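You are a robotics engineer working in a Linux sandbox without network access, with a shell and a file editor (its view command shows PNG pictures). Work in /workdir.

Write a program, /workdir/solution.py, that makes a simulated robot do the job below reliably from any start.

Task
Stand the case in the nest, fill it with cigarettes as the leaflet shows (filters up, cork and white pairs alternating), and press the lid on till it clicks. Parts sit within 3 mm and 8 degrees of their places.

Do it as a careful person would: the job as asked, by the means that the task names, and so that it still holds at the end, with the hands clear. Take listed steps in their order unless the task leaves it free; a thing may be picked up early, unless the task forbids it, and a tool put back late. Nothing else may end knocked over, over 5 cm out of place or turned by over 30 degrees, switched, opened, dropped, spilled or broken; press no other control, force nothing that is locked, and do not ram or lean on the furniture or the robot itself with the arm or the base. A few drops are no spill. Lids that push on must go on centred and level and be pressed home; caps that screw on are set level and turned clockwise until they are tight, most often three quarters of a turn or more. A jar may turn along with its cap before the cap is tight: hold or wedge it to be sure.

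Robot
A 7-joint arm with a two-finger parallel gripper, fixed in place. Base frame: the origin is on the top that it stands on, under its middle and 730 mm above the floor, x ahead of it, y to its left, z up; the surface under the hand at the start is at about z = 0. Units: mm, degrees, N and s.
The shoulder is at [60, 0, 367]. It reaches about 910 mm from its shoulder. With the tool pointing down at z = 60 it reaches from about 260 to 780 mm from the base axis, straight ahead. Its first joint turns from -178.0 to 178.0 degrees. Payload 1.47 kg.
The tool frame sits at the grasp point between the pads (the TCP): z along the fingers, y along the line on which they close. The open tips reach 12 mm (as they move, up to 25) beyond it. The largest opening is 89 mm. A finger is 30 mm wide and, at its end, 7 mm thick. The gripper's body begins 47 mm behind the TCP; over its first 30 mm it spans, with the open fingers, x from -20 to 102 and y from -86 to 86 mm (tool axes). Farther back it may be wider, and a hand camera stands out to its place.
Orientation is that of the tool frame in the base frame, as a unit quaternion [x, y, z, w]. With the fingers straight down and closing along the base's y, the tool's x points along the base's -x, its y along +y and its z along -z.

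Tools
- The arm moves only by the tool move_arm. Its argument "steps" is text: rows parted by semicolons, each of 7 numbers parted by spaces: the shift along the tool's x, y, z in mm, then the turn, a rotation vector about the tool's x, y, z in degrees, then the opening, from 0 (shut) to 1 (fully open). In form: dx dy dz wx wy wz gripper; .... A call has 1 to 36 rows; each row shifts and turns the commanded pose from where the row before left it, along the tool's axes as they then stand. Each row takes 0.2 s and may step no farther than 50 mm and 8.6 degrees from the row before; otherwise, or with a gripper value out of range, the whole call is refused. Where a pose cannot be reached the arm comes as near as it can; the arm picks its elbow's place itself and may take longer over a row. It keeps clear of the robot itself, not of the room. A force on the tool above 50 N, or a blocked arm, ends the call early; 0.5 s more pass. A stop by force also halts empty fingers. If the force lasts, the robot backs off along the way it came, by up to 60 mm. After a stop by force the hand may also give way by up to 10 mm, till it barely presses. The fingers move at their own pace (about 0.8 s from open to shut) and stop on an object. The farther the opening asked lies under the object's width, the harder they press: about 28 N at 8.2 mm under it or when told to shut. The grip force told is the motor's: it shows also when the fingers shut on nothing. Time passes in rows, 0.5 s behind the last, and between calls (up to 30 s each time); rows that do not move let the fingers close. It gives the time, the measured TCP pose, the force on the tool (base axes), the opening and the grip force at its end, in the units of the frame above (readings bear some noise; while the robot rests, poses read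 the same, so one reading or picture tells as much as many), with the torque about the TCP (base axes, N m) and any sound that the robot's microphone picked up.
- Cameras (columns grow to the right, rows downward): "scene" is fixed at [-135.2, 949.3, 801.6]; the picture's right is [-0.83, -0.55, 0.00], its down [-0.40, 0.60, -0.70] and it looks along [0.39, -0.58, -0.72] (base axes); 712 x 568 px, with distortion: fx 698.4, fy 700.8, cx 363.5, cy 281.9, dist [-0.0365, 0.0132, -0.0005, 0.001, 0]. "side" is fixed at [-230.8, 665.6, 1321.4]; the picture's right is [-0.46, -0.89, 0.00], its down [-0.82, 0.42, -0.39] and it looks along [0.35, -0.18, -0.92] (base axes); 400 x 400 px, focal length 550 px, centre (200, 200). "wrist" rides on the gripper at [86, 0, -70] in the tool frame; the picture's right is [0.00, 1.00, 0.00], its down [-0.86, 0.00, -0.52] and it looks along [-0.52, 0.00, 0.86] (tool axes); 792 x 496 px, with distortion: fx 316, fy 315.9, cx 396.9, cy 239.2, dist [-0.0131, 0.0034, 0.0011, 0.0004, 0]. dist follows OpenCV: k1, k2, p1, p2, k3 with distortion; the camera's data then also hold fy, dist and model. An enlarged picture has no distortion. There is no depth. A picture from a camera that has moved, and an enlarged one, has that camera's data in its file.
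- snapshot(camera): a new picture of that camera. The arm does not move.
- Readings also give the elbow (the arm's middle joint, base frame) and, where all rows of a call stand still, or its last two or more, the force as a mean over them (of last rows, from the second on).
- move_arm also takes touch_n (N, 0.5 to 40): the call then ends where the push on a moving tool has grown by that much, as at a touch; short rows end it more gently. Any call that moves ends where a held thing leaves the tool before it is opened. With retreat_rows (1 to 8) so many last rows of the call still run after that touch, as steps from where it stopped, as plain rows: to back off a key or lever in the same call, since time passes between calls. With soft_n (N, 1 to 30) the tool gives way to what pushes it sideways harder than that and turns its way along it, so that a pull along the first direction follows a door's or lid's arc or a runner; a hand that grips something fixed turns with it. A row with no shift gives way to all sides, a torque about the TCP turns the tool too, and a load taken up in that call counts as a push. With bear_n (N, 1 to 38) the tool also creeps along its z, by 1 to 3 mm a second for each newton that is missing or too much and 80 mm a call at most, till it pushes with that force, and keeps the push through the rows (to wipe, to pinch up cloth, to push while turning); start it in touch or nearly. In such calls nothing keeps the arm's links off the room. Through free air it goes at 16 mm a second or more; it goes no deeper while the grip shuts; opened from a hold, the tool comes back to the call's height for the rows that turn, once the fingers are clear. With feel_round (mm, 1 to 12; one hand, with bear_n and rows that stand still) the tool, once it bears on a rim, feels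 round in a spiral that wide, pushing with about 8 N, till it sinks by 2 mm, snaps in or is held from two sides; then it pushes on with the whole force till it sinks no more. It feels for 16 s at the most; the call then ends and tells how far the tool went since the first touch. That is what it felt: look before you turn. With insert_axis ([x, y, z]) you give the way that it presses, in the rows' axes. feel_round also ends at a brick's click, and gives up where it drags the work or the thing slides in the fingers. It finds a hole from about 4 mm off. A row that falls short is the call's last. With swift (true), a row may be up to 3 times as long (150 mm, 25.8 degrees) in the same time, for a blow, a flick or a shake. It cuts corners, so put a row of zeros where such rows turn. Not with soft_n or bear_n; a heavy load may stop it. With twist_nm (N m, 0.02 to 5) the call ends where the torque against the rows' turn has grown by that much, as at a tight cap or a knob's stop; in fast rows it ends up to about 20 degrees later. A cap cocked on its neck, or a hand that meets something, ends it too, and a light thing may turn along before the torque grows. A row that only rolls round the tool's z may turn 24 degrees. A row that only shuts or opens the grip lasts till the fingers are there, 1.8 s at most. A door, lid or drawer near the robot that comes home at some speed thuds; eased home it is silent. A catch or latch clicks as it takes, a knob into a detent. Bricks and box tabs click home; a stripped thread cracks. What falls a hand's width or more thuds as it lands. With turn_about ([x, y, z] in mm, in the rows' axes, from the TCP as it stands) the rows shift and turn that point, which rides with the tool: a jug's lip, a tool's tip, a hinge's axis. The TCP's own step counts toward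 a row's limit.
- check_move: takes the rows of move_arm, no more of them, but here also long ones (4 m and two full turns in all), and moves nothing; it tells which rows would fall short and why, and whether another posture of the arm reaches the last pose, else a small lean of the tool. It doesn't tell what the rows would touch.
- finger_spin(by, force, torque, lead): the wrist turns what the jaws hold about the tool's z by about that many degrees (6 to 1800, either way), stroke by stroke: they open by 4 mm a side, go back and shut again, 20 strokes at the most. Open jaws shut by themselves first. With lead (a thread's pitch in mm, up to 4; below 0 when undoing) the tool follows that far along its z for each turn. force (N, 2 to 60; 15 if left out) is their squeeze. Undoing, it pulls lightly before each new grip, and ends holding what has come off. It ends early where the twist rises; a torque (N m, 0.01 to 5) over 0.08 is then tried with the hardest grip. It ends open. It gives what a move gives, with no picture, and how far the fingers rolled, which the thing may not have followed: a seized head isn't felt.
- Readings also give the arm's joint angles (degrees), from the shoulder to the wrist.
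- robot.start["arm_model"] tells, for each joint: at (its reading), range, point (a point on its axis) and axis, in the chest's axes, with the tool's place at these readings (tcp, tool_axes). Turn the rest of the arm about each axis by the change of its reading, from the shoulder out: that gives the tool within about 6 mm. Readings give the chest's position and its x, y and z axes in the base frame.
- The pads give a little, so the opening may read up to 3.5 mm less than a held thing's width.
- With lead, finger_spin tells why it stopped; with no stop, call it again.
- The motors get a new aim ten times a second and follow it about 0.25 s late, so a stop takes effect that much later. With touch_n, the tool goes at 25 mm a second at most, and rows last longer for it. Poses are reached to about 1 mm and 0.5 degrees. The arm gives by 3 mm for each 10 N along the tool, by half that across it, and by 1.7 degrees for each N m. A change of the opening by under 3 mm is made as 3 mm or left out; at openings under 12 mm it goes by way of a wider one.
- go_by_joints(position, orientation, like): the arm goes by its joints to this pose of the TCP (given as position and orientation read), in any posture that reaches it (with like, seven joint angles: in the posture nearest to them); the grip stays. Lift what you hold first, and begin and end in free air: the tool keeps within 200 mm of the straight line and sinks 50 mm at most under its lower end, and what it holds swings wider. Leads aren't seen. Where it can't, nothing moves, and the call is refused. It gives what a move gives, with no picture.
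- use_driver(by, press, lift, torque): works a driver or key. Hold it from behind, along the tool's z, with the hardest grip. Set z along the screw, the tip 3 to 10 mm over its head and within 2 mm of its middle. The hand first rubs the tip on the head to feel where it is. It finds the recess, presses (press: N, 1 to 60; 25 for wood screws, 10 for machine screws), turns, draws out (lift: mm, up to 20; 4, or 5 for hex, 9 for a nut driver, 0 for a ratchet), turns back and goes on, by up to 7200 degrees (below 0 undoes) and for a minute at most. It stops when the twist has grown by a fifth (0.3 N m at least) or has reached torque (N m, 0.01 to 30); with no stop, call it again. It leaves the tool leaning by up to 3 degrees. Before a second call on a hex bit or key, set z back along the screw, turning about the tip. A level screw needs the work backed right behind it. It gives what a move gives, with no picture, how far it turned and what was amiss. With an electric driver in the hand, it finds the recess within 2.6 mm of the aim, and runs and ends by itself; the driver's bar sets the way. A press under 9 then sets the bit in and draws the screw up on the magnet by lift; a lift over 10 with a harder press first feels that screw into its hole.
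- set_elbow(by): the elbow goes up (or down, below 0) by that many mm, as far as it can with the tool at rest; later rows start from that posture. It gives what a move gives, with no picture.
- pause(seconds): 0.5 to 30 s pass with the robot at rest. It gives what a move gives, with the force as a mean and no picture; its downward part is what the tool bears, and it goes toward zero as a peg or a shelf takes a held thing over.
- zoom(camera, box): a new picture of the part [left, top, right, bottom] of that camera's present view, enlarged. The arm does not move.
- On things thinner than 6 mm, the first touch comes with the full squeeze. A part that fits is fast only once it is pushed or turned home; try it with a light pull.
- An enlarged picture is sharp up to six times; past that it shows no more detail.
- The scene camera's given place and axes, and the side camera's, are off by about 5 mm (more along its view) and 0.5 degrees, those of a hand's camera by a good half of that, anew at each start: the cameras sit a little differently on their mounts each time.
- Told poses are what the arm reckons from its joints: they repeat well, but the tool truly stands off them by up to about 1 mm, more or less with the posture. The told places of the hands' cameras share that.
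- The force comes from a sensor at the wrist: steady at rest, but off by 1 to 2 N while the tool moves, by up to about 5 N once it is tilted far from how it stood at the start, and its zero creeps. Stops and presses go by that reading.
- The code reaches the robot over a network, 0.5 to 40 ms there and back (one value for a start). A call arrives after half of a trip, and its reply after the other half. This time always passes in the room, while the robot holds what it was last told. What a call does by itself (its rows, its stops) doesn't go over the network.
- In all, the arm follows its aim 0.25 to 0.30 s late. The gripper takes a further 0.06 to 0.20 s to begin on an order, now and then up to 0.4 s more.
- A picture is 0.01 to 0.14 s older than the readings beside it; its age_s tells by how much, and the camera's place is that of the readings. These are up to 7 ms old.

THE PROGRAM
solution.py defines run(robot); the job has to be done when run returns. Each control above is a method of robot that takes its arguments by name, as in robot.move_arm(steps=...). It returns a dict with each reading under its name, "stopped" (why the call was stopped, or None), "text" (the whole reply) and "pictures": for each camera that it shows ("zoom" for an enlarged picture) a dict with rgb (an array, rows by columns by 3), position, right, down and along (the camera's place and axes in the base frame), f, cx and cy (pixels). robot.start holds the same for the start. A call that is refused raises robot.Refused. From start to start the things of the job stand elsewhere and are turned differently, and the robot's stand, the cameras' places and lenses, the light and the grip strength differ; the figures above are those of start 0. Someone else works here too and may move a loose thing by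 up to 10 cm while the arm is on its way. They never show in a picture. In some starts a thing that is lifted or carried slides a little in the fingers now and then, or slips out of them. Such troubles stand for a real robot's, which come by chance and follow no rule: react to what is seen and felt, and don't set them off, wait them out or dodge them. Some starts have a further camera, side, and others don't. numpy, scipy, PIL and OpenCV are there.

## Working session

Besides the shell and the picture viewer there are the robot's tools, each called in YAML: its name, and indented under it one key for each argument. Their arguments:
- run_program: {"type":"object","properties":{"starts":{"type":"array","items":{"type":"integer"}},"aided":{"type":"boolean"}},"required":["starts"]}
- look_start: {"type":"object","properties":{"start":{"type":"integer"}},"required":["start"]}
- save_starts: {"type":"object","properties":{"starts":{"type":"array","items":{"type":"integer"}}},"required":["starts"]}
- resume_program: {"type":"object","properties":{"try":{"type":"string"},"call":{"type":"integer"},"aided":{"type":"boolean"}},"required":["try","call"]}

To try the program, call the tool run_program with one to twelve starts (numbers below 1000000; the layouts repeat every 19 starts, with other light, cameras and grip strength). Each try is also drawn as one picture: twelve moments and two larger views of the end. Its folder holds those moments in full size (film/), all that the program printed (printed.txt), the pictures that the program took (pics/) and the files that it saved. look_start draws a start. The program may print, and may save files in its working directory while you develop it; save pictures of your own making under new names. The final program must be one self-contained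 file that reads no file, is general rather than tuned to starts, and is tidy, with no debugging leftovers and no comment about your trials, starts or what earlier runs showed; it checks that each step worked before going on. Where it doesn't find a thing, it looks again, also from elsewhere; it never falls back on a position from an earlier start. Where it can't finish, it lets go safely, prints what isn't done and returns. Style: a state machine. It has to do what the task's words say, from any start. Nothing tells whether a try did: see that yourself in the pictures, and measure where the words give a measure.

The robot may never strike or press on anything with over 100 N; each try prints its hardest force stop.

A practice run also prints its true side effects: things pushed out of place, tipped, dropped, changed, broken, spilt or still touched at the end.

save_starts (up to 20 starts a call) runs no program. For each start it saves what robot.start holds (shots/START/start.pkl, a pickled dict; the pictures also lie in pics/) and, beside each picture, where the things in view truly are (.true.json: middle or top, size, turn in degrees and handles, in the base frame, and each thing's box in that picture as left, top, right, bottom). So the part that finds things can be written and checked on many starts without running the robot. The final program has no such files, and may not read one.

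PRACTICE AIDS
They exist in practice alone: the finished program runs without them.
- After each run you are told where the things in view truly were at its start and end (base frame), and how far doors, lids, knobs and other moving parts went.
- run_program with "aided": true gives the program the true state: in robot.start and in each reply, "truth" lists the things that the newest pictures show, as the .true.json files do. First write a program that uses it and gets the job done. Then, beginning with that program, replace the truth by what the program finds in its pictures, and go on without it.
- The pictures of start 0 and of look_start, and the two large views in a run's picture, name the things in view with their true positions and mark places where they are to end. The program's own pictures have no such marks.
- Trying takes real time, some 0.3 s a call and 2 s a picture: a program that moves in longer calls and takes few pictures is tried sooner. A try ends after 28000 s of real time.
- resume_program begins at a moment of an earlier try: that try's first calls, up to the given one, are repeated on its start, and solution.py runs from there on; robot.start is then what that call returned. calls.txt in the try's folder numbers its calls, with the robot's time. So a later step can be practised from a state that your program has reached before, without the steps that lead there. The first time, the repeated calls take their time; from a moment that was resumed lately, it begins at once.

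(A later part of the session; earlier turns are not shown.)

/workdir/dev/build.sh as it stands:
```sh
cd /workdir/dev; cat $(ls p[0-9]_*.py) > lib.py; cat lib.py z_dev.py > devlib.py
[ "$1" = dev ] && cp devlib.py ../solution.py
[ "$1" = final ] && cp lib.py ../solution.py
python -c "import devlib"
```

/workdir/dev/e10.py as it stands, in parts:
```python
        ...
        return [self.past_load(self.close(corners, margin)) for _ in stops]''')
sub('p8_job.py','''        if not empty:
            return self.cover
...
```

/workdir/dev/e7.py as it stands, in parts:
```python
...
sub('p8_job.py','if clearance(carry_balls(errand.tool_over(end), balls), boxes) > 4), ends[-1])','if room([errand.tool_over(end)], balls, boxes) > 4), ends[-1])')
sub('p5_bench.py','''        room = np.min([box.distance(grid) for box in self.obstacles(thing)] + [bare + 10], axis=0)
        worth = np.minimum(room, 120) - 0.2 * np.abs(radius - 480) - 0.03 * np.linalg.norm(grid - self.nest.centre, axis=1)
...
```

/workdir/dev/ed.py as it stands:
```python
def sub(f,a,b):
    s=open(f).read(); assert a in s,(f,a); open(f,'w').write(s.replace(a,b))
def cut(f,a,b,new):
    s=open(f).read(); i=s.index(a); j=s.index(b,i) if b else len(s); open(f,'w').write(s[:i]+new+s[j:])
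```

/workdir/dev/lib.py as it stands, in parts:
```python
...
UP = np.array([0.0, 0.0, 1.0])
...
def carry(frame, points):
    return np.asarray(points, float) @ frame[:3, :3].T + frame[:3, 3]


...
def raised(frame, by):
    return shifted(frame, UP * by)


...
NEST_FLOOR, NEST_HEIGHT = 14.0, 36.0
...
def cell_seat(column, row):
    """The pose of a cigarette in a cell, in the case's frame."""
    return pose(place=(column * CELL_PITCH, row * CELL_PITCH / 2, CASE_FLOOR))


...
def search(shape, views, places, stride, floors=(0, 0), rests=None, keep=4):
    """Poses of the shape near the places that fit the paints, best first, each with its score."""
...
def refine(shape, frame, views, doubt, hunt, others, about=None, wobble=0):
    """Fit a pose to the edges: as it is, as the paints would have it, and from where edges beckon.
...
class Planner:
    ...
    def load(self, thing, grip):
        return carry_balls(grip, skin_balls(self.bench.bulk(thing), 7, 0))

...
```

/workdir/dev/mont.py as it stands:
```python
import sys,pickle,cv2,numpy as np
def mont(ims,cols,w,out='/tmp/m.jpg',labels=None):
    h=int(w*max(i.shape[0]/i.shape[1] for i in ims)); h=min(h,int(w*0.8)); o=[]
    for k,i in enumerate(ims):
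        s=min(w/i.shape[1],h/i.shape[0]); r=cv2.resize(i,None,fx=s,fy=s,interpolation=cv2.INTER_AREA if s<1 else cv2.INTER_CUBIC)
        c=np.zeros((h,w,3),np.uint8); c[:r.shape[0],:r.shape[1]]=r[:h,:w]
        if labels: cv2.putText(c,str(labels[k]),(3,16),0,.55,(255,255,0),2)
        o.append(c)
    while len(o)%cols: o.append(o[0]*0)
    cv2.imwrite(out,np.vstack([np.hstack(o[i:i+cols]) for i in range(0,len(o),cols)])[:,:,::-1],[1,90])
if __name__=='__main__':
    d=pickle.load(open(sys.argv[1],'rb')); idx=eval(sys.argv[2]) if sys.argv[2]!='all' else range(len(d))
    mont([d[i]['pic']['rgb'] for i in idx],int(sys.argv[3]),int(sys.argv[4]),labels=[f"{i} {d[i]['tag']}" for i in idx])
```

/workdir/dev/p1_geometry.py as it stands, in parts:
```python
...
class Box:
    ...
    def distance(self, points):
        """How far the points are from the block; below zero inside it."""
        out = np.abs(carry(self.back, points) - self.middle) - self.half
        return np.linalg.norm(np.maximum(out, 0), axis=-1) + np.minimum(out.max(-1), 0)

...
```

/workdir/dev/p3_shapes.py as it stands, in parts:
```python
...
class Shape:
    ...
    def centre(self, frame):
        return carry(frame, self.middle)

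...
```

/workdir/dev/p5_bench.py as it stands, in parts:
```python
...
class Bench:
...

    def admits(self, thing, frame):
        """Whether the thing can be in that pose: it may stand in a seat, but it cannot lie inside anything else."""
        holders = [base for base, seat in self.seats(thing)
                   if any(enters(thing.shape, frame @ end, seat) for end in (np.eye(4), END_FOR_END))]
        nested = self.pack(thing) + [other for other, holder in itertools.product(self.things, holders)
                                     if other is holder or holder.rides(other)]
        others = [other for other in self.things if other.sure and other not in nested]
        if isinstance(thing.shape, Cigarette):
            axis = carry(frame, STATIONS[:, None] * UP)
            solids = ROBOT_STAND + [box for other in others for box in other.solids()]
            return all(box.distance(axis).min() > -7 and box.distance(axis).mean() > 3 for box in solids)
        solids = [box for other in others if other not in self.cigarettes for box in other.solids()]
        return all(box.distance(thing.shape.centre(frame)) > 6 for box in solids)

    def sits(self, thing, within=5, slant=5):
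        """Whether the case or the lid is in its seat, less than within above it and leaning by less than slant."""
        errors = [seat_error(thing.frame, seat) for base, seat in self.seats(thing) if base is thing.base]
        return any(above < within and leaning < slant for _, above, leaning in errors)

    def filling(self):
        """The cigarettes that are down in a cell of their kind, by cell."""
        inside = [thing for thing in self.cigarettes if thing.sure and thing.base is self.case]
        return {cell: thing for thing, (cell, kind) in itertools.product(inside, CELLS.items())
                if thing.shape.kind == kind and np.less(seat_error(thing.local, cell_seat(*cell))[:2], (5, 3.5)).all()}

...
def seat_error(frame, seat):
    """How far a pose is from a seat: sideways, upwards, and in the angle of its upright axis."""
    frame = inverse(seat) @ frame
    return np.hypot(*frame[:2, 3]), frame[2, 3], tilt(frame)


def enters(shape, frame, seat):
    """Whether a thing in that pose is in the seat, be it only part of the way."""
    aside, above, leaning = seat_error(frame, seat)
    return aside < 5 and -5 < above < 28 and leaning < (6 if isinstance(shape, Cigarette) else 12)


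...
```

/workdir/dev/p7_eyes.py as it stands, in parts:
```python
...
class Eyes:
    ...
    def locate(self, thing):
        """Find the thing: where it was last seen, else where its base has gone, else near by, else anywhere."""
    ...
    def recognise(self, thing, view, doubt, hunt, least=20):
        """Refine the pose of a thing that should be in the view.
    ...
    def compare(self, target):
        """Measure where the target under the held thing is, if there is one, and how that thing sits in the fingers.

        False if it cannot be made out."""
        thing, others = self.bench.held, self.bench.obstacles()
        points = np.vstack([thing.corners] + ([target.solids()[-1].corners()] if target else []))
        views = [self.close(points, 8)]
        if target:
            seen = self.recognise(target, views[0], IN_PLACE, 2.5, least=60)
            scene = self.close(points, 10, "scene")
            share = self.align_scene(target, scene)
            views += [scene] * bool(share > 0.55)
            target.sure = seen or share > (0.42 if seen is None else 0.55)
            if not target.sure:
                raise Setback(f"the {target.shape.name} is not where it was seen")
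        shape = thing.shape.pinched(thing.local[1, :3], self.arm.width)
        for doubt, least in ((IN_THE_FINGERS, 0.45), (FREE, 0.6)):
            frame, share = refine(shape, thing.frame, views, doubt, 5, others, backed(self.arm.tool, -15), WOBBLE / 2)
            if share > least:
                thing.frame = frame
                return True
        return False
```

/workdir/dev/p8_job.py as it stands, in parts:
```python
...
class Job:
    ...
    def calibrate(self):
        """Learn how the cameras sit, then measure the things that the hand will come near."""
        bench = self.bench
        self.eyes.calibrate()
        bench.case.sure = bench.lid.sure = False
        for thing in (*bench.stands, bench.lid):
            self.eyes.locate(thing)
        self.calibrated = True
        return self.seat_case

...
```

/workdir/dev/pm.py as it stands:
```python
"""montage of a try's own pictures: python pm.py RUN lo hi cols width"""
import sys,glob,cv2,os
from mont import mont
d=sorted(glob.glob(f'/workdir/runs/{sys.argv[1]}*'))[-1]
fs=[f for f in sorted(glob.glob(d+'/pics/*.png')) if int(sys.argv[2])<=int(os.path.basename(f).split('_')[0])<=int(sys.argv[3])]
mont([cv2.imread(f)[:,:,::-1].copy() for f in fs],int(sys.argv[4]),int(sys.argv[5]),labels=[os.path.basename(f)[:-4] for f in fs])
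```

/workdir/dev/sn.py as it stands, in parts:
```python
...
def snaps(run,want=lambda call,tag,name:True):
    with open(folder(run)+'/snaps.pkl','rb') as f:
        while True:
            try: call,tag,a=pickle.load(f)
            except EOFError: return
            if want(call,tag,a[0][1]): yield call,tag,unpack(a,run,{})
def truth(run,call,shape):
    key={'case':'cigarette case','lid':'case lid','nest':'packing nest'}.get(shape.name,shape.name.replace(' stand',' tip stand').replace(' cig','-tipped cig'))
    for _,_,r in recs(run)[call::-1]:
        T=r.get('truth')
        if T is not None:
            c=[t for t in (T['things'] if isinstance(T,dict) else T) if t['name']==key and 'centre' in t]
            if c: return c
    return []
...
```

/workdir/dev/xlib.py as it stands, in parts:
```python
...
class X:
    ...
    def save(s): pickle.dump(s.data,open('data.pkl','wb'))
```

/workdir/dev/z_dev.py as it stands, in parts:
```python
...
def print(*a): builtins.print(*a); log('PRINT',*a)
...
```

```bash
cd /workdir/dev && sed -n 30,40p sn.py; cat > t_anchor.py <<'E'
import sys,glob
from sn import *
out=[]
runs=[d.split('/')[-1] for d in sorted(glob.glob('/workdir/runs/02[78]_*'))+glob.glob('/workdir/runs/030_*')][int(sys.argv[1])::2]
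for run in runs:
    for call,tag,a in snaps(run,lambda c,t,n:t=='target' and n=='case'):
        shape,frame,views,doubt,hunt,others,about,r=a
        t=truth(run,call,shape)
        if t is None or r[1]<.3: continue
        t=np.array(t[0]['centre'] if isinstance(t,list) else t['centre'] if isinstance(t,dict) else t,float)
        ray=views[0].frame[:3,3]-carry(frame,UP*70); el=np.degrees(np.arcsin(ray[2]/np.linalg.norm(ray)))
        anch=raised(frame,14-frame[2,3]); row=[el,*(shape.centre(r[0])-t),r[1]]
        for f0,d in ((anch,doubt),(anch,(1.5,1.5,.6,0,0,1)),(frame,(1.5,1.5,.6,0,0,1))):
            f,q=refine(shape,f0,views,d,hunt,others); row+=[*(shape.centre(f)-t),q]
        out.append(row)
np.save(f'/tmp/anch{sys.argv[1]}.npy',out)
E
grep -n "NEST_FLOOR" p3_shapes.py | head -2; export OMP_NUM_THREADS=1; (timeout 560 python t_anchor.py 0 & timeout 560 python t_anchor.py 1; wait)
```

```text
            c=[t for t in (T['things'] if isinstance(T,dict) else T) if t['name']==key and 'centre' in t]
            if c: return c
    return []
def err(run,call,shape,f):
    c=truth(run,call,shape)
    if not c: return np.full(3,np.nan),np.nan
    t=min(c,key=lambda t:np.linalg.norm(shape.centre(f)-t['centre'])); return shape.centre(f)-t['centre'],t['tilt']
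def draw(v,items):
    im=v.rgb.copy(); im[~v.known]=im[~v.known]//2+np.uint8([40,0,40])
    for sh,fr in items:
        own,_=sh.outline(carry(inverse(fr),v.frame[:3,3]),False); P=carry(fr,own); ok=np.ones(len(P),bool)
7:NEST_FLOOR, NEST_HEIGHT = 14.0, 36.0
10:CASE_SEAT = flat_pose(0, 0, NEST_FLOOR, 0)
```

```bash
cd /workdir/dev && cat > t_anchor2.py <<'E'
import numpy as np
np.set_printoptions(precision=2,suppress=True,linewidth=200)
A=np.vstack([np.load(f'/tmp/anch{i}.npy') for i in (0,1)])
for name,m in (('steep',A[:,0]>45),('flat',A[:,0]<=45)):
    print(name,m.sum())
    for k,n in enumerate(('now','anchored','anchored .6','free .6')):
        B=A[m,1+4*k:5+4*k]; print(f'  {n:12}',np.percentile(np.hypot(B[:,0],B[:,1]),[50,90,99,100]),'z',np.percentile(B[:,2],[0,50,100]),'q',np.percentile(B[:,3],[0,2,10,50]))
E
python t_anchor2.py
```

```text
steep 376
  now          [0.86 1.53 2.08 2.36] z [-1.05  0.72  3.14] q [0.52 0.62 0.68 0.82]
  anchored     [0.87 1.53 2.09 2.67] z [-0.62  0.05  0.8 ] q [0.55 0.59 0.67 0.8 ]
  anchored .6  [0.88 1.51 2.06 2.68] z [-1.18  0.18  3.74] q [0.54 0.6  0.67 0.8 ]
  free .6      [0.87 1.53 2.09 2.3 ] z [-1.26  0.68  3.49] q [0.54 0.62 0.68 0.82]
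flat 31
  now          [1.75 3.76 4.57 4.83] z [-0.99  0.68  1.81] q [0.39 0.41 0.5  0.65]
  anchored     [1.59 3.12 3.9  4.03] z [-1.03 -0.    0.65] q [0.47 0.49 0.52 0.65]
  anchored .6  [1.46 2.56 3.01 3.06] z [-1.28  0.03  0.96] q [0.45 0.46 0.51 0.67]
  free .6      [1.61 3.07 4.09 4.23] z [-1.18  0.46  1.81] q [0.46 0.46 0.51 0.65]
```

```bash
cd /workdir/dev && grep -h "incell" ../runs/02[678]*/log.txt ../runs/030*/log.txt | python -c "
import sys,re,numpy as np
E=[]
for l in sys.stdin:
    m=re.search(r'cigarette \[(.*?)\]',l); q=float(re.search(r' q([-\d.]+)',l).group(1))
    if m and q>.45: E.append(float(m.group(1).split()[2])-68)
print(len(E),np.percentile(E,[0,1,10,50,90,99,100]))"; sed -n 1,16p p3_shapes.py; grep -n "IN_PLACE" p*.py
```

```text
245 [-3.8   -1.2   -0.2    0.7    1.6    2.256  3.3  ]
# ---------------------------------------------------------------- the things

CIGARETTE_LENGTH, CIGARETTE_WIDTH, FILTER_LENGTH = 100.0, 8.0, 30.0
CELL_PITCH, CELL_MOUTH = 12.6, 11.3
CASE_WIDTH, CASE_DEPTH, CASE_SHOULDER, CASE_HEIGHT, CASE_FLOOR = 72.5, 34.8, 60.0, 72.0, 4.0
LID_HEIGHT = 48.0
NEST_FLOOR, NEST_HEIGHT = 14.0, 36.0
BOARD_TOP, RACK_TOP = 11.0, 46.0
HALF_TURN = flat_pose(0, 0, 0, 180)
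CASE_SEAT = flat_pose(0, 0, NEST_FLOOR, 0)
LID_SEAT = flat_pose(0, 0, CASE_SHOULDER, 0)
# The leaflet's pattern, by column and row, in the order of its steps.
CELLS = {(column, row): "white" if column % 2 else "cork" for column in (-2, 0, 2, -1, 1) for row in (-1, 1)}
END_FOR_END = pose(turn([180, 0, 0]), (0, 0, CIGARETTE_LENGTH))


p4_vision.py:5:IN_PLACE = (1.5, 1.5, 0.2, 0, 0, 1)
p7_eyes.py:209:        bench.case.sure = any(self.recognise(bench.case, view, IN_PLACE, 2.5) for view in views)
p7_eyes.py:234:            seen = self.recognise(target, views[0], IN_PLACE, 2.5, least=60)
```

```bash
cd /workdir/dev && python - <<'E'
from ed import *
sub('p4_vision.py','IN_PLACE = (1.5, 1.5, 0.2, 0, 0, 1)','IN_PLACE = (1.5, 1.5, 0.4, 0, 0, 1)')
sub('p5_bench.py','''    return aside < 5 and -5 < above < 28 and leaning < (6 if isinstance(shape, Cigarette) else 12)
''','''    play, slant = (5, 6) if isinstance(shape, Cigarette) else (12, 12)
    return aside < play and -5 < above < 28 and leaning < slant
''')
sub('p5_bench.py','''np.less(seat_error(thing.local, cell_seat(*cell))[:2], (5, 3.5)).all()}''','''max(seat_error(thing.local, cell_seat(*cell))[:2]) < 5}''')
sub('p5_bench.py','''    def admits(self, thing, frame):
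''','''    def anchor(self, target):
        """Give the nest, or the case in it, the height that it must have: a single view trades height for distance."""
        target.frame = raised(target.frame, NEST_FLOOR * (target is self.case) - target.frame[2, 3])

    def admits(self, thing, frame):
''')
sub('p7_eyes.py','''        bench.case.sure = any(self.recognise(''','''        bench.anchor(bench.case)
        bench.case.sure = any(self.recognise(''')
sub('p7_eyes.py','''        if target:
            seen = self.recognise(''','''        if target:
            self.bench.anchor(target)
            seen = self.recognise(''')
sub('p8_job.py','''        bench = self.bench
        self.eyes.locate(bench.lid)
        if bench.sits(bench.lid) and self.presses >= (1 if self.arm.clicks else 3):
            return self.finish
        if bench.sits(bench.lid, 9.5, 8) and self.presses < 3:
            return self.press
''','''        """Put the lid on and press it. It is taken off again only if it neither goes home nor clicks."""
        bench, clicked = self.bench, self.arm.clicks
        self.eyes.locate(bench.lid)
        home = bench.sits(bench.lid)
        if bench.sits(bench.lid, 9.5, 8):
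            if self.presses < (1 if home and clicked else 3):
                return self.press
            if home or clicked:
                return self.finish
''')
E
awk 'length>120' p*.py; sh build.sh; grep -n "def compare" -A26 p7_eyes.py; grep -n "^def raised" -A3 p1_geometry.py
```

```text
fs=[f for f in sorted(glob.glob(d+'/pics/*.png')) if int(sys.argv[2])<=int(os.path.basename(f).split('_')[0])<=int(sys.argv[3])]
mont([cv2.imread(f)[:,:,::-1].copy() for f in fs],int(sys.argv[4]),int(sys.argv[5]),labels=[os.path.basename(f)[:-4] for f in fs])
227:    def compare(self, target):
228-        """Measure where the target under the held thing is, if there is one, and how that thing sits in the fingers.
229-
230-        False if it cannot be made out."""
231-        thing, others = self.bench.held, self.bench.obstacles()
232-        points = np.vstack([thing.corners] + ([target.solids()[-1].corners()] if target else []))
233-        views = [self.close(points, 8)]
234-        if target:
235-            self.bench.anchor(target)
236-            seen = self.recognise(target, views[0], IN_PLACE, 2.5, least=60)
237-            scene = self.close(points, 10, "scene")
238-            share = self.align_scene(target, scene)
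239-            views += [scene] * bool(share > 0.55)
240-            target.sure = seen or share > (0.42 if seen is None else 0.55)
241-            if not target.sure:
242-                raise Setback(f"the {target.shape.name} is not where it was seen")
243-        shape = thing.shape.pinched(thing.local[1, :3], self.arm.width)
244-        for doubt, least in ((IN_THE_FINGERS, 0.45), (FREE, 0.6)):
245-            frame, share = refine(shape, thing.frame, views, doubt, 5, others, backed(self.arm.tool, -15), WOBBLE / 2)
246-            if share > least:
247-                thing.frame = frame
248-                return True
249-        return False
75:def raised(frame, by):
76-    return shifted(frame, UP * by)
77-
78-
```

```bash
cd /workdir/dev && mv pm.py x_pm.py && sh build.sh dev && python -c "print([(n,n%19) for n in (20007,20102,21111,22222,23456,24680,25007,26001)])"
```

```text
[(20007, 0), (20102, 0), (21111, 2), (22222, 11), (23456, 10), (24680, 18), (25007, 3), (26001, 9)]
```

run_program:
  starts: [20007,20103,21111,22222,23456,24680,25007,26001]
  aided: true

```text
start 20007: the program ran to its end; ended at 543 s after 329 calls; force stops 0; side effects: none; picture: runs/031_start20007/film.png
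truly, at the start (base frame, mm): packing nest middle [264.0, 480.0, 18.0], turned -153.0 degrees; cigarette case middle [237.0, 216.0, 47.0], turned -38.0 degrees; cork-tipped cigarette middle [225.0, 730.0, 61.0], turned 90.0 degrees; cork-tipped cigarette middle [225.0, 675.0, 61.0], turned 90.0 degrees; cork-tipped cigarette middle [225.0, 620.0, 61.0], turned 90.0 degrees; cork-tipped cigarette middle [305.0, 730.0, 61.0], turned 90.0 degrees; cork-tipped cigarette middle [305.0, 675.0, 61.0], turned 90.0 degrees; cork-tipped cigarette middle [305.0, 620.0, 61.0], turned 90.0 degrees; white-tipped cigarette middle [305.0, 275.0, 61.0], turned 90.0 degrees; white-tipped cigarette middle [305.0, 225.0, 61.0], turned 90.0 degrees; white-tipped cigarette middle [305.0, 175.0, 61.0], turned 90.0 degrees; white-tipped cigarette middle [305.0, 125.0, 61.0], turned 90.0 degrees; case lid middle [380.0, 94.0, 18.0], turned -85.0 degrees; case leaflet middle [534.0, 347.0, 133.0], turned -88.0 degrees; white tip stand middle [265.0, 200.0, 23.0], turned -90.0 degrees; filter flannel middle [375.0, -53.0, 20.0], its own corners [[363.0, -58.0, 1.0], [298.0, -140.0, 10.0], [328.0, -141.0, 41.0], [498.0, 9.0, 1.0]], 26% lying open
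truly, at the end (base frame, mm): packing nest middle [264.0, 480.0, 18.0], turned -153.0 degrees; cigarette case middle [265.0, 480.0, 50.0], turned -153.0 degrees; cork-tipped cigarette middle [245.0, 463.0, 68.0], turned 87.0 degrees; cork-tipped cigarette middle [267.0, 474.0, 68.0], turned 87.0 degrees; cork-tipped cigarette middle [289.0, 485.0, 68.0], turned 87.0 degrees; cork-tipped cigarette middle [240.0, 474.0, 68.0], turned 87.0 degrees; cork-tipped cigarette middle [262.0, 485.0, 68.0], turned 87.0 degrees; cork-tipped cigarette middle [284.0, 497.0, 68.0], turned 87.0 degrees; white-tipped cigarette middle [251.0, 479.0, 68.0], turned 117.0 degrees; white-tipped cigarette middle [257.0, 468.0, 68.0], turned 102.0 degrees; white-tipped cigarette middle [273.0, 490.0, 68.0], turned 133.0 degrees; white-tipped cigarette middle [278.0, 479.0, 68.0], turned 118.0 degrees; case lid middle [265.0, 480.0, 98.0], turned -152.0 degrees; case leaflet middle [534.0, 347.0, 133.0], turned -88.0 degrees; cork tip stand middle [265.0, 675.0, 23.0], turned -90.0 degrees; white tip stand middle [265.0, 200.0, 23.0], turned -90.0 degrees
Done: the case is filled and shut.
calls 330 cpu 114 mem 248

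start 20103: the program ran to its end; ended at 1100 s after 624 calls; force stops 0; side effects: none; picture: runs/031_start20103/film.png
truly, at the start (base frame, mm): packing nest middle [235.0, 339.0, 18.0], turned 83.0 degrees; cigarette case middle [269.0, 160.0, 47.0], turned -79.0 degrees; cork-tipped cigarette middle [218.0, 614.0, 61.0], turned 93.0 degrees; cork-tipped cigarette middle [220.0, 559.0, 61.0], turned 93.0 degrees; cork-tipped cigarette middle [223.0, 504.0, 61.0], turned 93.0 degrees; cork-tipped cigarette middle [298.0, 618.0, 61.0], turned 93.0 degrees; cork-tipped cigarette middle [300.0, 563.0, 61.0], turned 93.0 degrees; cork-tipped cigarette middle [303.0, 508.0, 61.0], turned 93.0 degrees; white-tipped cigarette middle [355.0, 131.0, 61.0], turned 75.0 degrees; white-tipped cigarette middle [342.0, 83.0, 61.0], turned 75.0 degrees; white-tipped cigarette middle [330.0, 35.0, 61.0], turned 75.0 degrees; white-tipped cigarette middle [317.0, -14.0, 61.0], turned 75.0 degrees; case lid middle [390.0, 0.0, 24.0], turned -49.0 degrees; case leaflet middle [563.0, 319.0, 133.0], turned -89.0 degrees; cork tip stand middle [260.0, 561.0, 23.0], turned -87.0 degrees; white tip stand middle [297.0, 69.0, 23.0], turned -105.0 degrees
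truly, at the end (base frame, mm): packing nest middle [235.0, 339.0, 18.0], turned 83.0 degrees; cigarette case middle [236.0, 339.0, 50.0], turned -97.0 degrees; cork-tipped cigarette middle [233.0, 364.0, 68.0], turned 83.0 degrees; cork-tipped cigarette middle [230.0, 340.0, 68.0], turned 83.0 degrees; cork-tipped cigarette middle [227.0, 315.0, 68.0], turned 84.0 degrees; cork-tipped cigarette middle [244.0, 363.0, 68.0], turned 99.0 degrees; cork-tipped cigarette middle [242.0, 338.0, 68.0], turned 100.0 degrees; cork-tipped cigarette middle [239.0, 313.0, 68.0], turned 84.0 degrees; white-tipped cigarette middle [244.0, 350.0, 68.0], turned 98.0 degrees; white-tipped cigarette middle [232.0, 352.0, 68.0], turned 115.0 degrees; white-tipped cigarette middle [240.0, 325.0, 68.0], turned 128.0 degrees; white-tipped cigarette middle [229.0, 327.0, 68.0], turned 128.0 degrees; case lid middle [390.0, 0.0, 24.0], turned -49.0 degrees; cork tip stand middle [260.0, 561.0, 23.0], turned -87.0 degrees; case leaflet middle [563.0, 319.0, 133.0], turned -89.0 degrees; white tip stand middle [297.0, 69.0, 23.0], turned -105.0 degrees
inspect: a cell lacks its cigarette
inspect: a cell lacks its cigarette
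inspect: a cell lacks its cigarette
inspect: a cell lacks its cigarette
inspect: a cell lacks its cigarette
inspect: a cell lacks its cigarette
inspect: a cell lacks its cigarette
shove: the cork cigarette cannot be taken
shove: the cork cigarette cannot be taken
fill: the cork cigarette is not to be found
shove: the cork cigarette cannot be taken
Not done: 2 of the cells have no cigarette of their kind; the lid has not clicked home
calls 625 cpu 330 mem 257

start 21111: the program ran to its end; ended at 503 s after 311 calls; force stops 0; side effects: none; picture: runs/031_start21111/film.png
truly, at the start (base frame, mm): packing nest middle [456.0, 121.0, 18.0], turned -79.0 degrees; cigarette case middle [279.0, -61.0, 47.0], turned -157.0 degrees; cork-tipped cigarette middle [675.0, 357.0, 61.0], turned 45.0 degrees; cork-tipped cigarette middle [636.0, 318.0, 61.0], turned 45.0 degrees; cork-tipped cigarette middle [597.0, 279.0, 61.0], turned 45.0 degrees; cork-tipped cigarette middle [732.0, 301.0, 61.0], turned 45.0 degrees; cork-tipped cigarette middle [693.0, 262.0, 61.0], turned 45.0 degrees; cork-tipped cigarette middle [654.0, 223.0, 61.0], turned 45.0 degrees; white-tipped cigarette middle [410.0, -21.0, 61.0], turned 45.0 degrees; white-tipped cigarette middle [375.0, -57.0, 61.0], turned 45.0 degrees; white-tipped cigarette middle [339.0, -92.0, 61.0], turned 45.0 degrees; white-tipped cigarette middle [304.0, -127.0, 61.0], turned 45.0 degrees; case lid middle [396.0, -136.0, 24.0], turned 19.0 degrees; white tip stand middle [329.0, -46.0, 23.0], turned -135.0 degrees; case leaflet middle [705.0, -70.0, 133.0], turned -132.0 degrees; filter flannel middle [228.0, -302.0, 20.0], its own corners [[216.0, -297.0, 1.0], [112.0, -309.0, 10.0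], [132.0, -331.0, 41.0], [358.0, -346.0, 1.0]], 26% lying open
truly, at the end (base frame, mm): packing nest middle [456.0, 121.0, 18.0], turned -79.0 degrees; cigarette case middle [456.0, 121.0, 50.0], turned 101.0 degrees; cork-tipped cigarette middle [458.0, 147.0, 68.0], turned 40.0 degrees; cork-tipped cigarette middle [467.0, 98.0, 68.0], turned 41.0 degrees; white-tipped cigarette middle [459.0, 135.0, 68.0], turned 70.0 degrees; white-tipped cigarette middle [447.0, 132.0, 68.0], turned 86.0 degrees; white-tipped cigarette middle [465.0, 110.0, 68.0], turned 70.0 degrees; white-tipped cigarette middle [452.0, 107.0, 68.0], turned 86.0 degrees; case lid middle [456.0, 121.0, 98.0], turned -79.0 degrees; white tip stand middle [329.0, -46.0, 23.0], turned -135.0 degrees; case leaflet middle [705.0, -70.0, 133.0], turned -132.0 degrees; cork tip stand middle [664.0, 290.0, 23.0], turned -135.0 degrees
Done: the case is filled and shut.
calls 312 cpu 105 mem 255

start 22222: the program ran to its end; ended at 987 s after 670 calls; force stops 0; side effects: none; picture: runs/031_start22222/film.png
truly, at the start (base frame, mm): packing nest middle [508.0, 178.0, 18.0], turned -48.0 degrees; cigarette case middle [326.0, 78.0, 47.0], turned -148.0 degrees; cork-tipped cigarette middle [665.0, 420.0, 61.0], turned 47.0 degrees; cork-tipped cigarette middle [628.0, 379.0, 61.0], turned 47.0 degrees; cork-tipped cigarette middle [591.0, 339.0, 61.0], turned 47.0 degrees; cork-tipped cigarette middle [724.0, 365.0, 61.0], turned 47.0 degrees; cork-tipped cigarette middle [687.0, 325.0, 61.0], turned 47.0 degrees; cork-tipped cigarette middle [650.0, 285.0, 61.0], turned 47.0 degrees; white-tipped cigarette middle [404.0, 46.0, 61.0], turned 48.0 degrees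; white-tipped cigarette middle [371.0, 9.0, 61.0], turned 48.0 degrees; white-tipped cigarette middle [337.0, -28.0, 61.0], turned 48.0 degrees; white-tipped cigarette middle [304.0, -65.0, 61.0], turned 48.0 degrees; case lid middle [398.0, -70.0, 24.0], turned 13.0 degrees
truly, at the end (base frame, mm): packing nest middle [508.0, 178.0, 18.0], turned -48.0 degrees; cigarette case middle [508.0, 178.0, 50.0], turned 132.0 degrees; cork-tipped cigarette middle [487.0, 192.0, 68.0], turned 42.0 degrees; cork-tipped cigarette middle [504.0, 174.0, 68.0], turned 41.0 degrees; cork-tipped cigarette middle [520.0, 155.0, 68.0], turned 42.0 degrees; cork-tipped cigarette middle [496.0, 200.0, 68.0], turned 41.0 degrees; cork-tipped cigarette middle [513.0, 182.0, 68.0], turned 41.0 degrees; cork-tipped cigarette middle [529.0, 164.0, 68.0], turned 42.0 degrees; white-tipped cigarette middle [504.0, 191.0, 68.0], turned 72.0 degrees; white-tipped cigarette middle [495.0, 183.0, 68.0], turned 72.0 degrees; white-tipped cigarette middle [521.0, 172.0, 68.0], turned 87.0 degrees; white-tipped cigarette middle [512.0, 165.0, 68.0], turned 86.0 degrees; case lid middle [508.0, 178.0, 98.0], turned 132.0 degrees; case leaflet middle [731.0, 37.0, 133.0], turned -136.0 degrees; white tip stand middle [324.0, 17.0, 23.0], turned -132.0 degrees; cork tip stand middle [658.0, 352.0, 23.0], turned -133.0 degrees
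deliver: the lid does not go in
deliver: the lid does not go in
deliver: the lid does not go in
fetch: the lid is not where it was seen
deliver: the lid does not go in
deliver: the lid does not go in
deliver: the lid does not go in
Done: the case is filled and shut.
calls 671 cpu 198 mem 252

start 23456: the program ran to its end; ended at 534 s after 333 calls; force stops 0; side effects: none; picture: runs/031_start23456/film.png
truly, at the start (base frame, mm): packing nest middle [521.0, 146.0, 18.0], turned 45.0 degrees; cigarette case middle [432.0, -18.0, 36.0], turned 47.0 degrees; cork-tipped cigarette middle [658.0, 394.0, 61.0], turned 38.0 degrees; cork-tipped cigarette middle [614.0, 360.0, 61.0], turned 38.0 degrees; cork-tipped cigarette middle [571.0, 327.0, 61.0], turned 38.0 degrees; cork-tipped cigarette middle [707.0, 331.0, 61.0], turned 38.0 degrees; cork-tipped cigarette middle [663.0, 297.0, 61.0], turned 38.0 degrees; cork-tipped cigarette middle [620.0, 263.0, 61.0], turned 38.0 degrees; white-tipped cigarette middle [406.0, 45.0, 61.0], turned 41.0 degrees; white-tipped cigarette middle [369.0, 12.0, 61.0], turned 41.0 degrees; white-tipped cigarette middle [331.0, -21.0, 61.0], turned 41.0 degrees; white-tipped cigarette middle [294.0, -54.0, 61.0], turned 41.0 degrees; case lid middle [314.0, 141.0, 26.0], turned 130.0 degrees; case leaflet middle [671.0, -9.0, 133.0], turned -135.0 degrees; white tip stand middle [324.0, 25.0, 23.0], turned -139.0 degrees; filter flannel middle [228.0, -231.0, 20.0], its own corners [[216.0, -227.0, 1.0], [112.0, -239.0, 10.0], [132.0, -261.0, 41.0], [358.0, -275.0, 1.0]], 26% lying open
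truly, at the end (base frame, mm): packing nest middle [521.0, 146.0, 18.0], turned 45.0 degrees; cigarette case middle [521.0, 146.0, 50.0], turned 45.0 degrees; cork-tipped cigarette middle [500.0, 133.0, 68.0], turned 15.0 degrees; cork-tipped cigarette middle [517.0, 150.0, 68.0], turned 15.0 degrees; cork-tipped cigarette middle [534.0, 167.0, 68.0], turned 41.0 degrees; cork-tipped cigarette middle [508.0, 123.0, 68.0], turned 30.0 degrees; cork-tipped cigarette middle [525.0, 141.0, 68.0], turned 31.0 degrees; cork-tipped cigarette middle [543.0, 158.0, 68.0], turned 30.0 degrees; white-tipped cigarette middle [517.0, 133.0, 68.0], turned 45.0 degrees; white-tipped cigarette middle [508.0, 141.0, 68.0], turned 61.0 degrees; white-tipped cigarette middle [535.0, 150.0, 68.0], turned 60.0 degrees; white-tipped cigarette middle [525.0, 159.0, 68.0], turned 76.0 degrees; case lid middle [521.0, 146.0, 98.0], turned 45.0 degrees; case leaflet middle [671.0, -9.0, 133.0], turned -135.0 degrees; cork tip stand middle [638.0, 329.0, 23.0], turned -142.0 degrees; white tip stand middle [324.0, 25.0, 23.0], turned -139.0 degrees
deliver: the thing slipped out of the fingers
Done: the case is filled and shut.
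calls 334 cpu 117 mem 253

start 24680: the program ran to its end; ended at 577 s after 352 calls; force stops 0; side effects: none; picture: runs/031_start24680/film.png
truly, at the start (base frame, mm): packing nest middle [336.0, 385.0, 18.0], turned 115.0 degrees; cigarette case middle [169.0, 716.0, 42.0], turned 161.0 degrees; cork-tipped cigarette middle [325.0, 120.0, 61.0], turned -90.0 degrees; cork-tipped cigarette middle [325.0, 175.0, 61.0], turned -90.0 degrees; cork-tipped cigarette middle [325.0, 230.0, 61.0], turned -90.0 degrees; cork-tipped cigarette middle [245.0, 120.0, 61.0], turned -90.0 degrees; cork-tipped cigarette middle [245.0, 175.0, 61.0], turned -90.0 degrees; cork-tipped cigarette middle [245.0, 230.0, 61.0], turned -90.0 degrees; white-tipped cigarette middle [244.0, 602.0, 61.0], turned -90.0 degrees; white-tipped cigarette middle [244.0, 652.0, 61.0], turned -90.0 degrees; white-tipped cigarette middle [245.0, 702.0, 61.0], turned -90.0 degrees; white-tipped cigarette middle [245.0, 752.0, 61.0], turned -90.0 degrees; case lid middle [385.0, 699.0, 25.0], turned -136.0 degrees; case leaflet middle [20.0, 521.0, 133.0], turned 90.0 degrees; white tip stand middle [285.0, 677.0, 23.0], turned 90.0 degrees; cork tip stand middle [285.0, 175.0, 23.0], turned 90.0 degrees
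truly, at the end (base frame, mm): packing nest middle [336.0, 385.0, 18.0], turned 115.0 degrees; cigarette case middle [335.0, 385.0, 50.0], turned 115.0 degrees; cork-tipped cigarette middle [330.0, 382.0, 68.0], turned -62.0 degrees; cork-tipped cigarette middle [340.0, 359.0, 68.0], turned -63.0 degrees; cork-tipped cigarette middle [352.0, 365.0, 68.0], turned -79.0 degrees; cork-tipped cigarette middle [318.0, 406.0, 68.0], turned -65.0 degrees; cork-tipped cigarette middle [330.0, 410.0, 68.0], turned -80.0 degrees; cork-tipped cigarette middle [341.0, 387.0, 68.0], turned -81.0 degrees; white-tipped cigarette middle [325.0, 395.0, 68.0], turned -109.0 degrees; white-tipped cigarette middle [335.0, 399.0, 68.0], turned -108.0 degrees; white-tipped cigarette middle [335.0, 371.0, 68.0], turned -110.0 degrees; white-tipped cigarette middle [347.0, 376.0, 68.0], turned -109.0 degrees; case lid middle [335.0, 385.0, 98.0], turned -65.0 degrees; cork tip stand middle [285.0, 175.0, 23.0], turned 90.0 degrees; case leaflet middle [20.0, 521.0, 133.0], turned 90.0 degrees; white tip stand middle [283.0, 677.0, 23.0], turned 89.0 degrees
fetch: the fingers missed the lid
Done: the case is filled and shut.
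calls 353 cpu 129 mem 250

start 25007: the program ran to its end; ended at 552 s after 337 calls; force stops 0; side effects: none; picture: runs/031_start25007/film.png
truly, at the start (base frame, mm): packing nest middle [225.0, 371.0, 18.0], turned 95.0 degrees; cigarette case middle [308.0, 724.0, 47.0], turned 3.0 degrees; cork-tipped cigarette middle [325.0, 120.0, 61.0], turned -90.0 degrees; cork-tipped cigarette middle [325.0, 175.0, 61.0], turned -90.0 degrees; cork-tipped cigarette middle [325.0, 230.0, 61.0], turned -90.0 degrees; cork-tipped cigarette middle [245.0, 120.0, 61.0], turned -90.0 degrees; cork-tipped cigarette middle [245.0, 175.0, 61.0], turned -90.0 degrees; cork-tipped cigarette middle [245.0, 230.0, 61.0], turned -90.0 degrees; white-tipped cigarette middle [249.0, 576.0, 61.0], turned -88.0 degrees; white-tipped cigarette middle [247.0, 626.0, 61.0], turned -88.0 degrees; white-tipped cigarette middle [245.0, 676.0, 61.0], turned -88.0 degrees; white-tipped cigarette middle [243.0, 726.0, 61.0], turned -88.0 degrees; case lid middle [382.0, 612.0, 25.0], turned 79.0 degrees; case leaflet middle [4.0, 440.0, 133.0], turned 95.0 degrees; cork tip stand middle [285.0, 175.0, 23.0], turned 90.0 degrees; white tip stand middle [286.0, 653.0, 23.0], turned 92.0 degrees
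truly, at the end (base frame, mm): packing nest middle [225.0, 371.0, 18.0], turned 95.0 degrees; cigarette case middle [225.0, 373.0, 50.0], turned -85.0 degrees; cork-tipped cigarette middle [218.0, 371.0, 68.0], turned -54.0 degrees; cork-tipped cigarette middle [221.0, 348.0, 68.0], turned -54.0 degrees; cork-tipped cigarette middle [234.0, 349.0, 68.0], turned -69.0 degrees; cork-tipped cigarette middle [216.0, 396.0, 68.0], turned -54.0 degrees; cork-tipped cigarette middle [228.0, 397.0, 68.0], turned -69.0 degrees; cork-tipped cigarette middle [231.0, 373.0, 68.0], turned -70.0 degrees; white-tipped cigarette middle [218.0, 384.0, 68.0], turned -100.0 degrees; white-tipped cigarette middle [230.0, 385.0, 68.0], turned -99.0 degrees; white-tipped cigarette middle [220.0, 359.0, 68.0], turned -99.0 degrees; white-tipped cigarette middle [233.0, 360.0, 68.0], turned -114.0 degrees; case lid middle [225.0, 373.0, 98.0], turned -85.0 degrees; case leaflet middle [4.0, 440.0, 133.0], turned 95.0 degrees; cork tip stand middle [285.0, 174.0, 23.0], turned 90.0 degrees; white tip stand middle [286.0, 653.0, 23.0], turned 92.0 degrees
deliver: the thing slipped out of the fingers
Done: the case is filled and shut.
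calls 338 cpu 115 mem 262

start 26001: the program ran to its end; ended at 528 s after 335 calls; force stops 0; side effects: none; picture: runs/031_start26001/film.png
truly, at the start (base frame, mm): packing nest middle [517.0, 99.0, 18.0], turned 31.0 degrees; cigarette case middle [241.0, -16.0, 43.0], turned 106.0 degrees; cork-tipped cigarette middle [675.0, 357.0, 61.0], turned 45.0 degrees; cork-tipped cigarette middle [636.0, 318.0, 61.0], turned 45.0 degrees; cork-tipped cigarette middle [598.0, 279.0, 61.0], turned 45.0 degrees; cork-tipped cigarette middle [732.0, 301.0, 61.0], turned 45.0 degrees; cork-tipped cigarette middle [693.0, 262.0, 61.0], turned 45.0 degrees; cork-tipped cigarette middle [654.0, 223.0, 61.0], turned 45.0 degrees; white-tipped cigarette middle [422.0, -28.0, 61.0], turned 47.0 degrees; white-tipped cigarette middle [388.0, -65.0, 61.0], turned 47.0 degrees; white-tipped cigarette middle [354.0, -101.0, 61.0], turned 47.0 degrees; white-tipped cigarette middle [321.0, -138.0, 61.0], turned 47.0 degrees; case lid middle [365.0, 46.0, 29.0], turned 50.0 degrees
truly, at the end (base frame, mm): packing nest middle [517.0, 99.0, 18.0], turned 31.0 degrees; cigarette case middle [517.0, 98.0, 50.0], turned 31.0 degrees; cork-tipped cigarette middle [492.0, 90.0, 68.0], turned 31.0 degrees; cork-tipped cigarette middle [513.0, 103.0, 68.0], turned -11.0 degrees; cork-tipped cigarette middle [535.0, 117.0, 68.0], turned 31.0 degrees; cork-tipped cigarette middle [498.0, 80.0, 68.0], turned 31.0 degrees; cork-tipped cigarette middle [521.0, 94.0, 68.0], turned 32.0 degrees; cork-tipped cigarette middle [542.0, 105.0, 68.0], turned 45.0 degrees; white-tipped cigarette middle [509.0, 86.0, 68.0], turned 45.0 degrees; white-tipped cigarette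 middle [503.0, 97.0, 68.0], turned 60.0 degrees; white-tipped cigarette middle [531.0, 100.0, 68.0], turned 61.0 degrees; white-tipped cigarette middle [526.0, 110.0, 68.0], turned 76.0 degrees; case lid middle [517.0, 98.0, 98.0], turned 31.0 degrees; case leaflet middle [710.0, -40.0, 133.0], turned -138.0 degrees; white tip stand middle [342.0, -56.0, 23.0], turned -133.0 degrees; cork tip stand middle [665.0, 290.0, 23.0], turned -135.0 degrees
Done: the case is filled and shut.
calls 336 cpu 111 mem 262
```

```bash
cd /workdir/dev && L=../runs/031_start20103/log.txt; grep -n "calib\|cam " $L | cut -c1-150; n=$(grep -n "inspect" $L | head -1 | cut -d: -f1); sed -n "$((n-12)),$((n+34))p" $L | cut -c1-170
```

```text
4:[26] calib nest [235.5 338.9  17.9] tilt 0.0 moved [0. 0. 0.] 0.0deg q1.00 m0.99 err [ 0.5 -0.1 -0.1] tilt 0
5:[26]   cam [ 1.  -0.8 -1. ] [ 0. -3.  3.]
[244] choose white cigarette 24 w8/24 skew 0 lean 0/0 head 30/53 to [243.7 349.8  59.3] 0.2s
[246] racked white cigarette [355.1 131.1  61.2] tilt 0.1 moved [-1.7 -0.4  0. ] 0.1deg q0.97 m0.40 err [0.1 0.1 0.2] tilt 0
[249] grip True 7.6
[253]   target case [236.  338.3  50. ] tilt 0.0 moved [0.1 0.3 0. ] 0.0deg q0.61 m0.75 err [-0.   0.3  0. ] tilt 0
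[254]   scene case q0.85
[254]   held(2) white cigarette [245.2 350.5 182.7] tilt 0.5 moved [1.1 1.  0.5] 0.5deg q0.79 m0.56 err [0.2 0.5 1.7] tilt 0
[257]   target case [235.6 337.9  49.8] tilt 0.0 moved [-0.4 -0.4 -0.2] 0.1deg q0.79 m0.61 err [-0.4 -0.1 -0.2] tilt 0
[258]   scene case q0.89
[258]   held(2) white cigarette [243.1 348.9 143.2] tilt 0.7 moved [-0.8 -0.7 -0.5] 0.7deg q0.83 m0.36 err [ 0.1 -0.1  1.2] tilt 1
[260] lowered white cigarette [243.6 349.3  41.1] [ 0.7 -0.4 -0.4]
[263] incell white cigarette [243.8 349.7  68. ] tilt 0.2 moved [0.5 0.  0.2] 0.2deg q0.95 m0.55 err [-0.2  0.7  0. ] tilt 0
[267]   target case [236.5 338.3  50.3] tilt 0.0 moved [1.  0.4 0.3] 0.1deg q0.82 m0.65 err [0.5 0.3 0.3] tilt 0
[267] inspect 5 0.8s
[267] PRINT inspect: a cell lacks its cigarette
[272] idstick cork cigarette [230.3 338.8  68.7] tilt 0.6 moved [0.2 0.1 0. ] 6.2deg q0.87 m0.78 err [ 0.3 -0.2  0.7] tilt 0
[272] idstick cork cigarette [245.2 362.5  67.4] tilt 0.3 moved [-0.6 -0.1 -0.9] 3.3deg q0.87 m0.81 err [ 1.2  0.5 -0.6] tilt 0
[272] idstick cork cigarette [243.7 338.   68.8] tilt 1.9 moved [0.9 0.5 0.6] 4.6deg q0.86 m0.67 err [1.7 1.  0.8] tilt 0
[272] idstick cork cigarette [228.3 338.5  76.3] tilt 32.6 moved [  2.2 -10.6  10.4] 8.9deg q0.56 m0.46 err [-1.7 -0.5  8.3] tilt 0
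[276] idstick cork cigarette [227.6 313.   68.5] tilt 0.5 moved [ 0.5 -0.9 -0.1] 1.4deg q0.93 m0.77 err [0.6 0.  0.5] tilt 0
[276] idstick cork cigarette [230.4 338.9  68.5] tilt 0.4 moved [ 0.1 -0.2  0.2] 7.4deg q0.89 m0.81 err [ 0.4 -0.1  0.5] tilt 0
[276] idstick cork cigarette [239.9 311.8  67.7] tilt 0.3 moved [ 0.1 -0.7 -0.6] 6.4deg q0.86 m0.82 err [ 0.9 -0.2 -0.3] tilt 0
[276] idstick cork cigarette [232.5 288.7  56.9] tilt 160.3 moved [ 0.6 -0.7 -4.7] 5.0deg q0.42 m0.41 err [ -6.5 -23.3 -11.1] tilt 0
[280] idstick cork cigarette [245.1 361.9  67.2] tilt 0.3 moved [ 0.1 -0.6 -1.5] 5.9deg q0.83 m0.00 err [ 1.1 -0.1 -0.8] tilt 0
[280] idstick cork cigarette [242.1 336.5  68.2] tilt 0.6 moved [-0.7 -1.1 -0.1] 0.6deg q0.96 m0.74 err [ 0.1 -0.5  0.2] tilt 0
[280] idstick cork cigarette [229.9 338.6  67.3] tilt 0.5 moved [-0.4 -0.4 -1. ] 1.7deg q0.84 m0.65 err [-0.1 -0.4 -0.7] tilt 0
[280] idstick cork cigarette [232.1 367.6  98.7] tilt 60.5 moved [-1.1 -0.5 -0.8] 2.9deg q0.36 m0.21 err [-0.9  3.6 30.7] tilt 0
[284] idstick cork cigarette [243.  336.3  62.8] tilt 0.4 moved [-0.2 -0.4 -6.1] 4.1deg q0.88 m0.00 err [ 1.  -0.7 -5.2] tilt 0
[284] idstick cork cigarette [229.9 338.7  68.2] tilt 0.4 moved [-0.4 -0.4 -0.1] 1.8deg q0.88 m0.75 err [-0.1 -0.3  0.2] tilt 0
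[284] idstick cork cigarette [239.1 311.4  68.2] tilt 0.5 moved [-0.7 -1.1 -0.1] 0.5deg q0.94 m0.74 err [ 0.1 -0.6  0.2] tilt 0
[284] idstick cork cigarette [236.4 336.8  55. ] tilt 49.9 moved [-0.2  1.3 -1.4] 7.1deg q0.57 m0.62 err [ -5.6  -0.2 -13. ] tilt 0
[288] idstick cork cigarette [239.7 312.5  65. ] tilt 1.1 moved [ 0.2  0.3 -3.5] 4.7deg q0.95 m0.00 err [ 0.7  0.5 -3. ] tilt 0
[288] idstick cork cigarette [230.3 339.7  67.2] tilt 0.5 moved [-0.   0.6 -1.1] 4.8deg q0.91 m0.77 err [ 0.3  0.7 -0.8] tilt 0
[288] idstick cork cigarette [233.  274.9  58.9] tilt 4.2 moved [-0.5 -1.  -1.5] 6.8deg q0.36 m0.31 err [ -6.  -37.1  -9.1] tilt 0
[292]   target case [236.1 338.4  50.2] tilt 0.0 moved [-0.5  0.1  0.2] 0.2deg q0.79 m0.67 err [0.1 0.4 0.2] tilt 0
[292] inspect 6 0.7s
[292] PRINT inspect: a cell lacks its cigarette
[297] idstick cork cigarette [232.8 363.7  68.4] tilt 0.5 moved [-0.1 -0.4  0. ] 4.5deg q0.98 m0.66 err [-0.2 -0.3  0.4] tilt 0
[297] idstick cork cigarette [240.5 312.7  68.6] tilt 2.0 moved [1.2 0.1 0.4] 5.2deg q0.82 m0.82 err [1.5 0.7 0.6] tilt 0
[297] idstick cork cigarette [229.7 338.6  68.3] tilt 0.5 moved [-0.1 -0.5  0.1] 6.4deg q0.89 m0.69 err [-0.3 -0.4  0.3] tilt 0
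[297] idstick cork cigarette [239.8 330.5  51.5] tilt 43.0 moved [ 6.6 -5.3 -0.3] 8.1deg q0.63 m0.82 err [ -2.2  -6.5 -16.5] tilt 0
[301] idstick cork cigarette [243.1 336.1  69.1] tilt 1.2 moved [ 1.5 -0.4  1. ] 5.3deg q0.82 m0.67 err [ 1.1 -0.9  1.1] tilt 0
[301] idstick cork cigarette [229.2 339.3  66.2] tilt 0.6 moved [-0.6  0.1 -2. ] 0.7deg q0.75 m0.85 err [-0.8  0.3 -1.8] tilt 0
[301] idstick cork cigarette [242.4 337.1  67.5] tilt 1.0 moved [ 0.1 -0.5 -0.8] 1.9deg q0.74 m0.80 err [ 0.4  0.1 -0.5] tilt 0
[301] idstick cork cigarette [234.3 336.4  46.7] tilt 61.9 moved [-2.9  2.1 -2.5] 16.8deg q0.69 m0.62 err [  4.3  -2.6 -21.3] tilt 0
[305] idstick cork cigarette [239.  311.8  68.5] tilt 0.5 moved [0.4 0.3 0.3] 3.0deg q0.95 m0.75 err [-0.  -0.2  0.5] tilt 0
[305] idstick cork cigarette [239.2 311.8  65.5] tilt 0.3 moved [-0.  -0.9 -2.8] 1.3deg q0.84 m0.82 err [ 0.2 -0.2 -2.5] tilt 0
[305] idstick cork cigarette [242.  337.3  66.8] tilt 0.2 moved [-0.3 -0.3 -1.4] 1.2deg q0.89 m0.83 err [ 0.   0.3 -1.2] tilt 0
```

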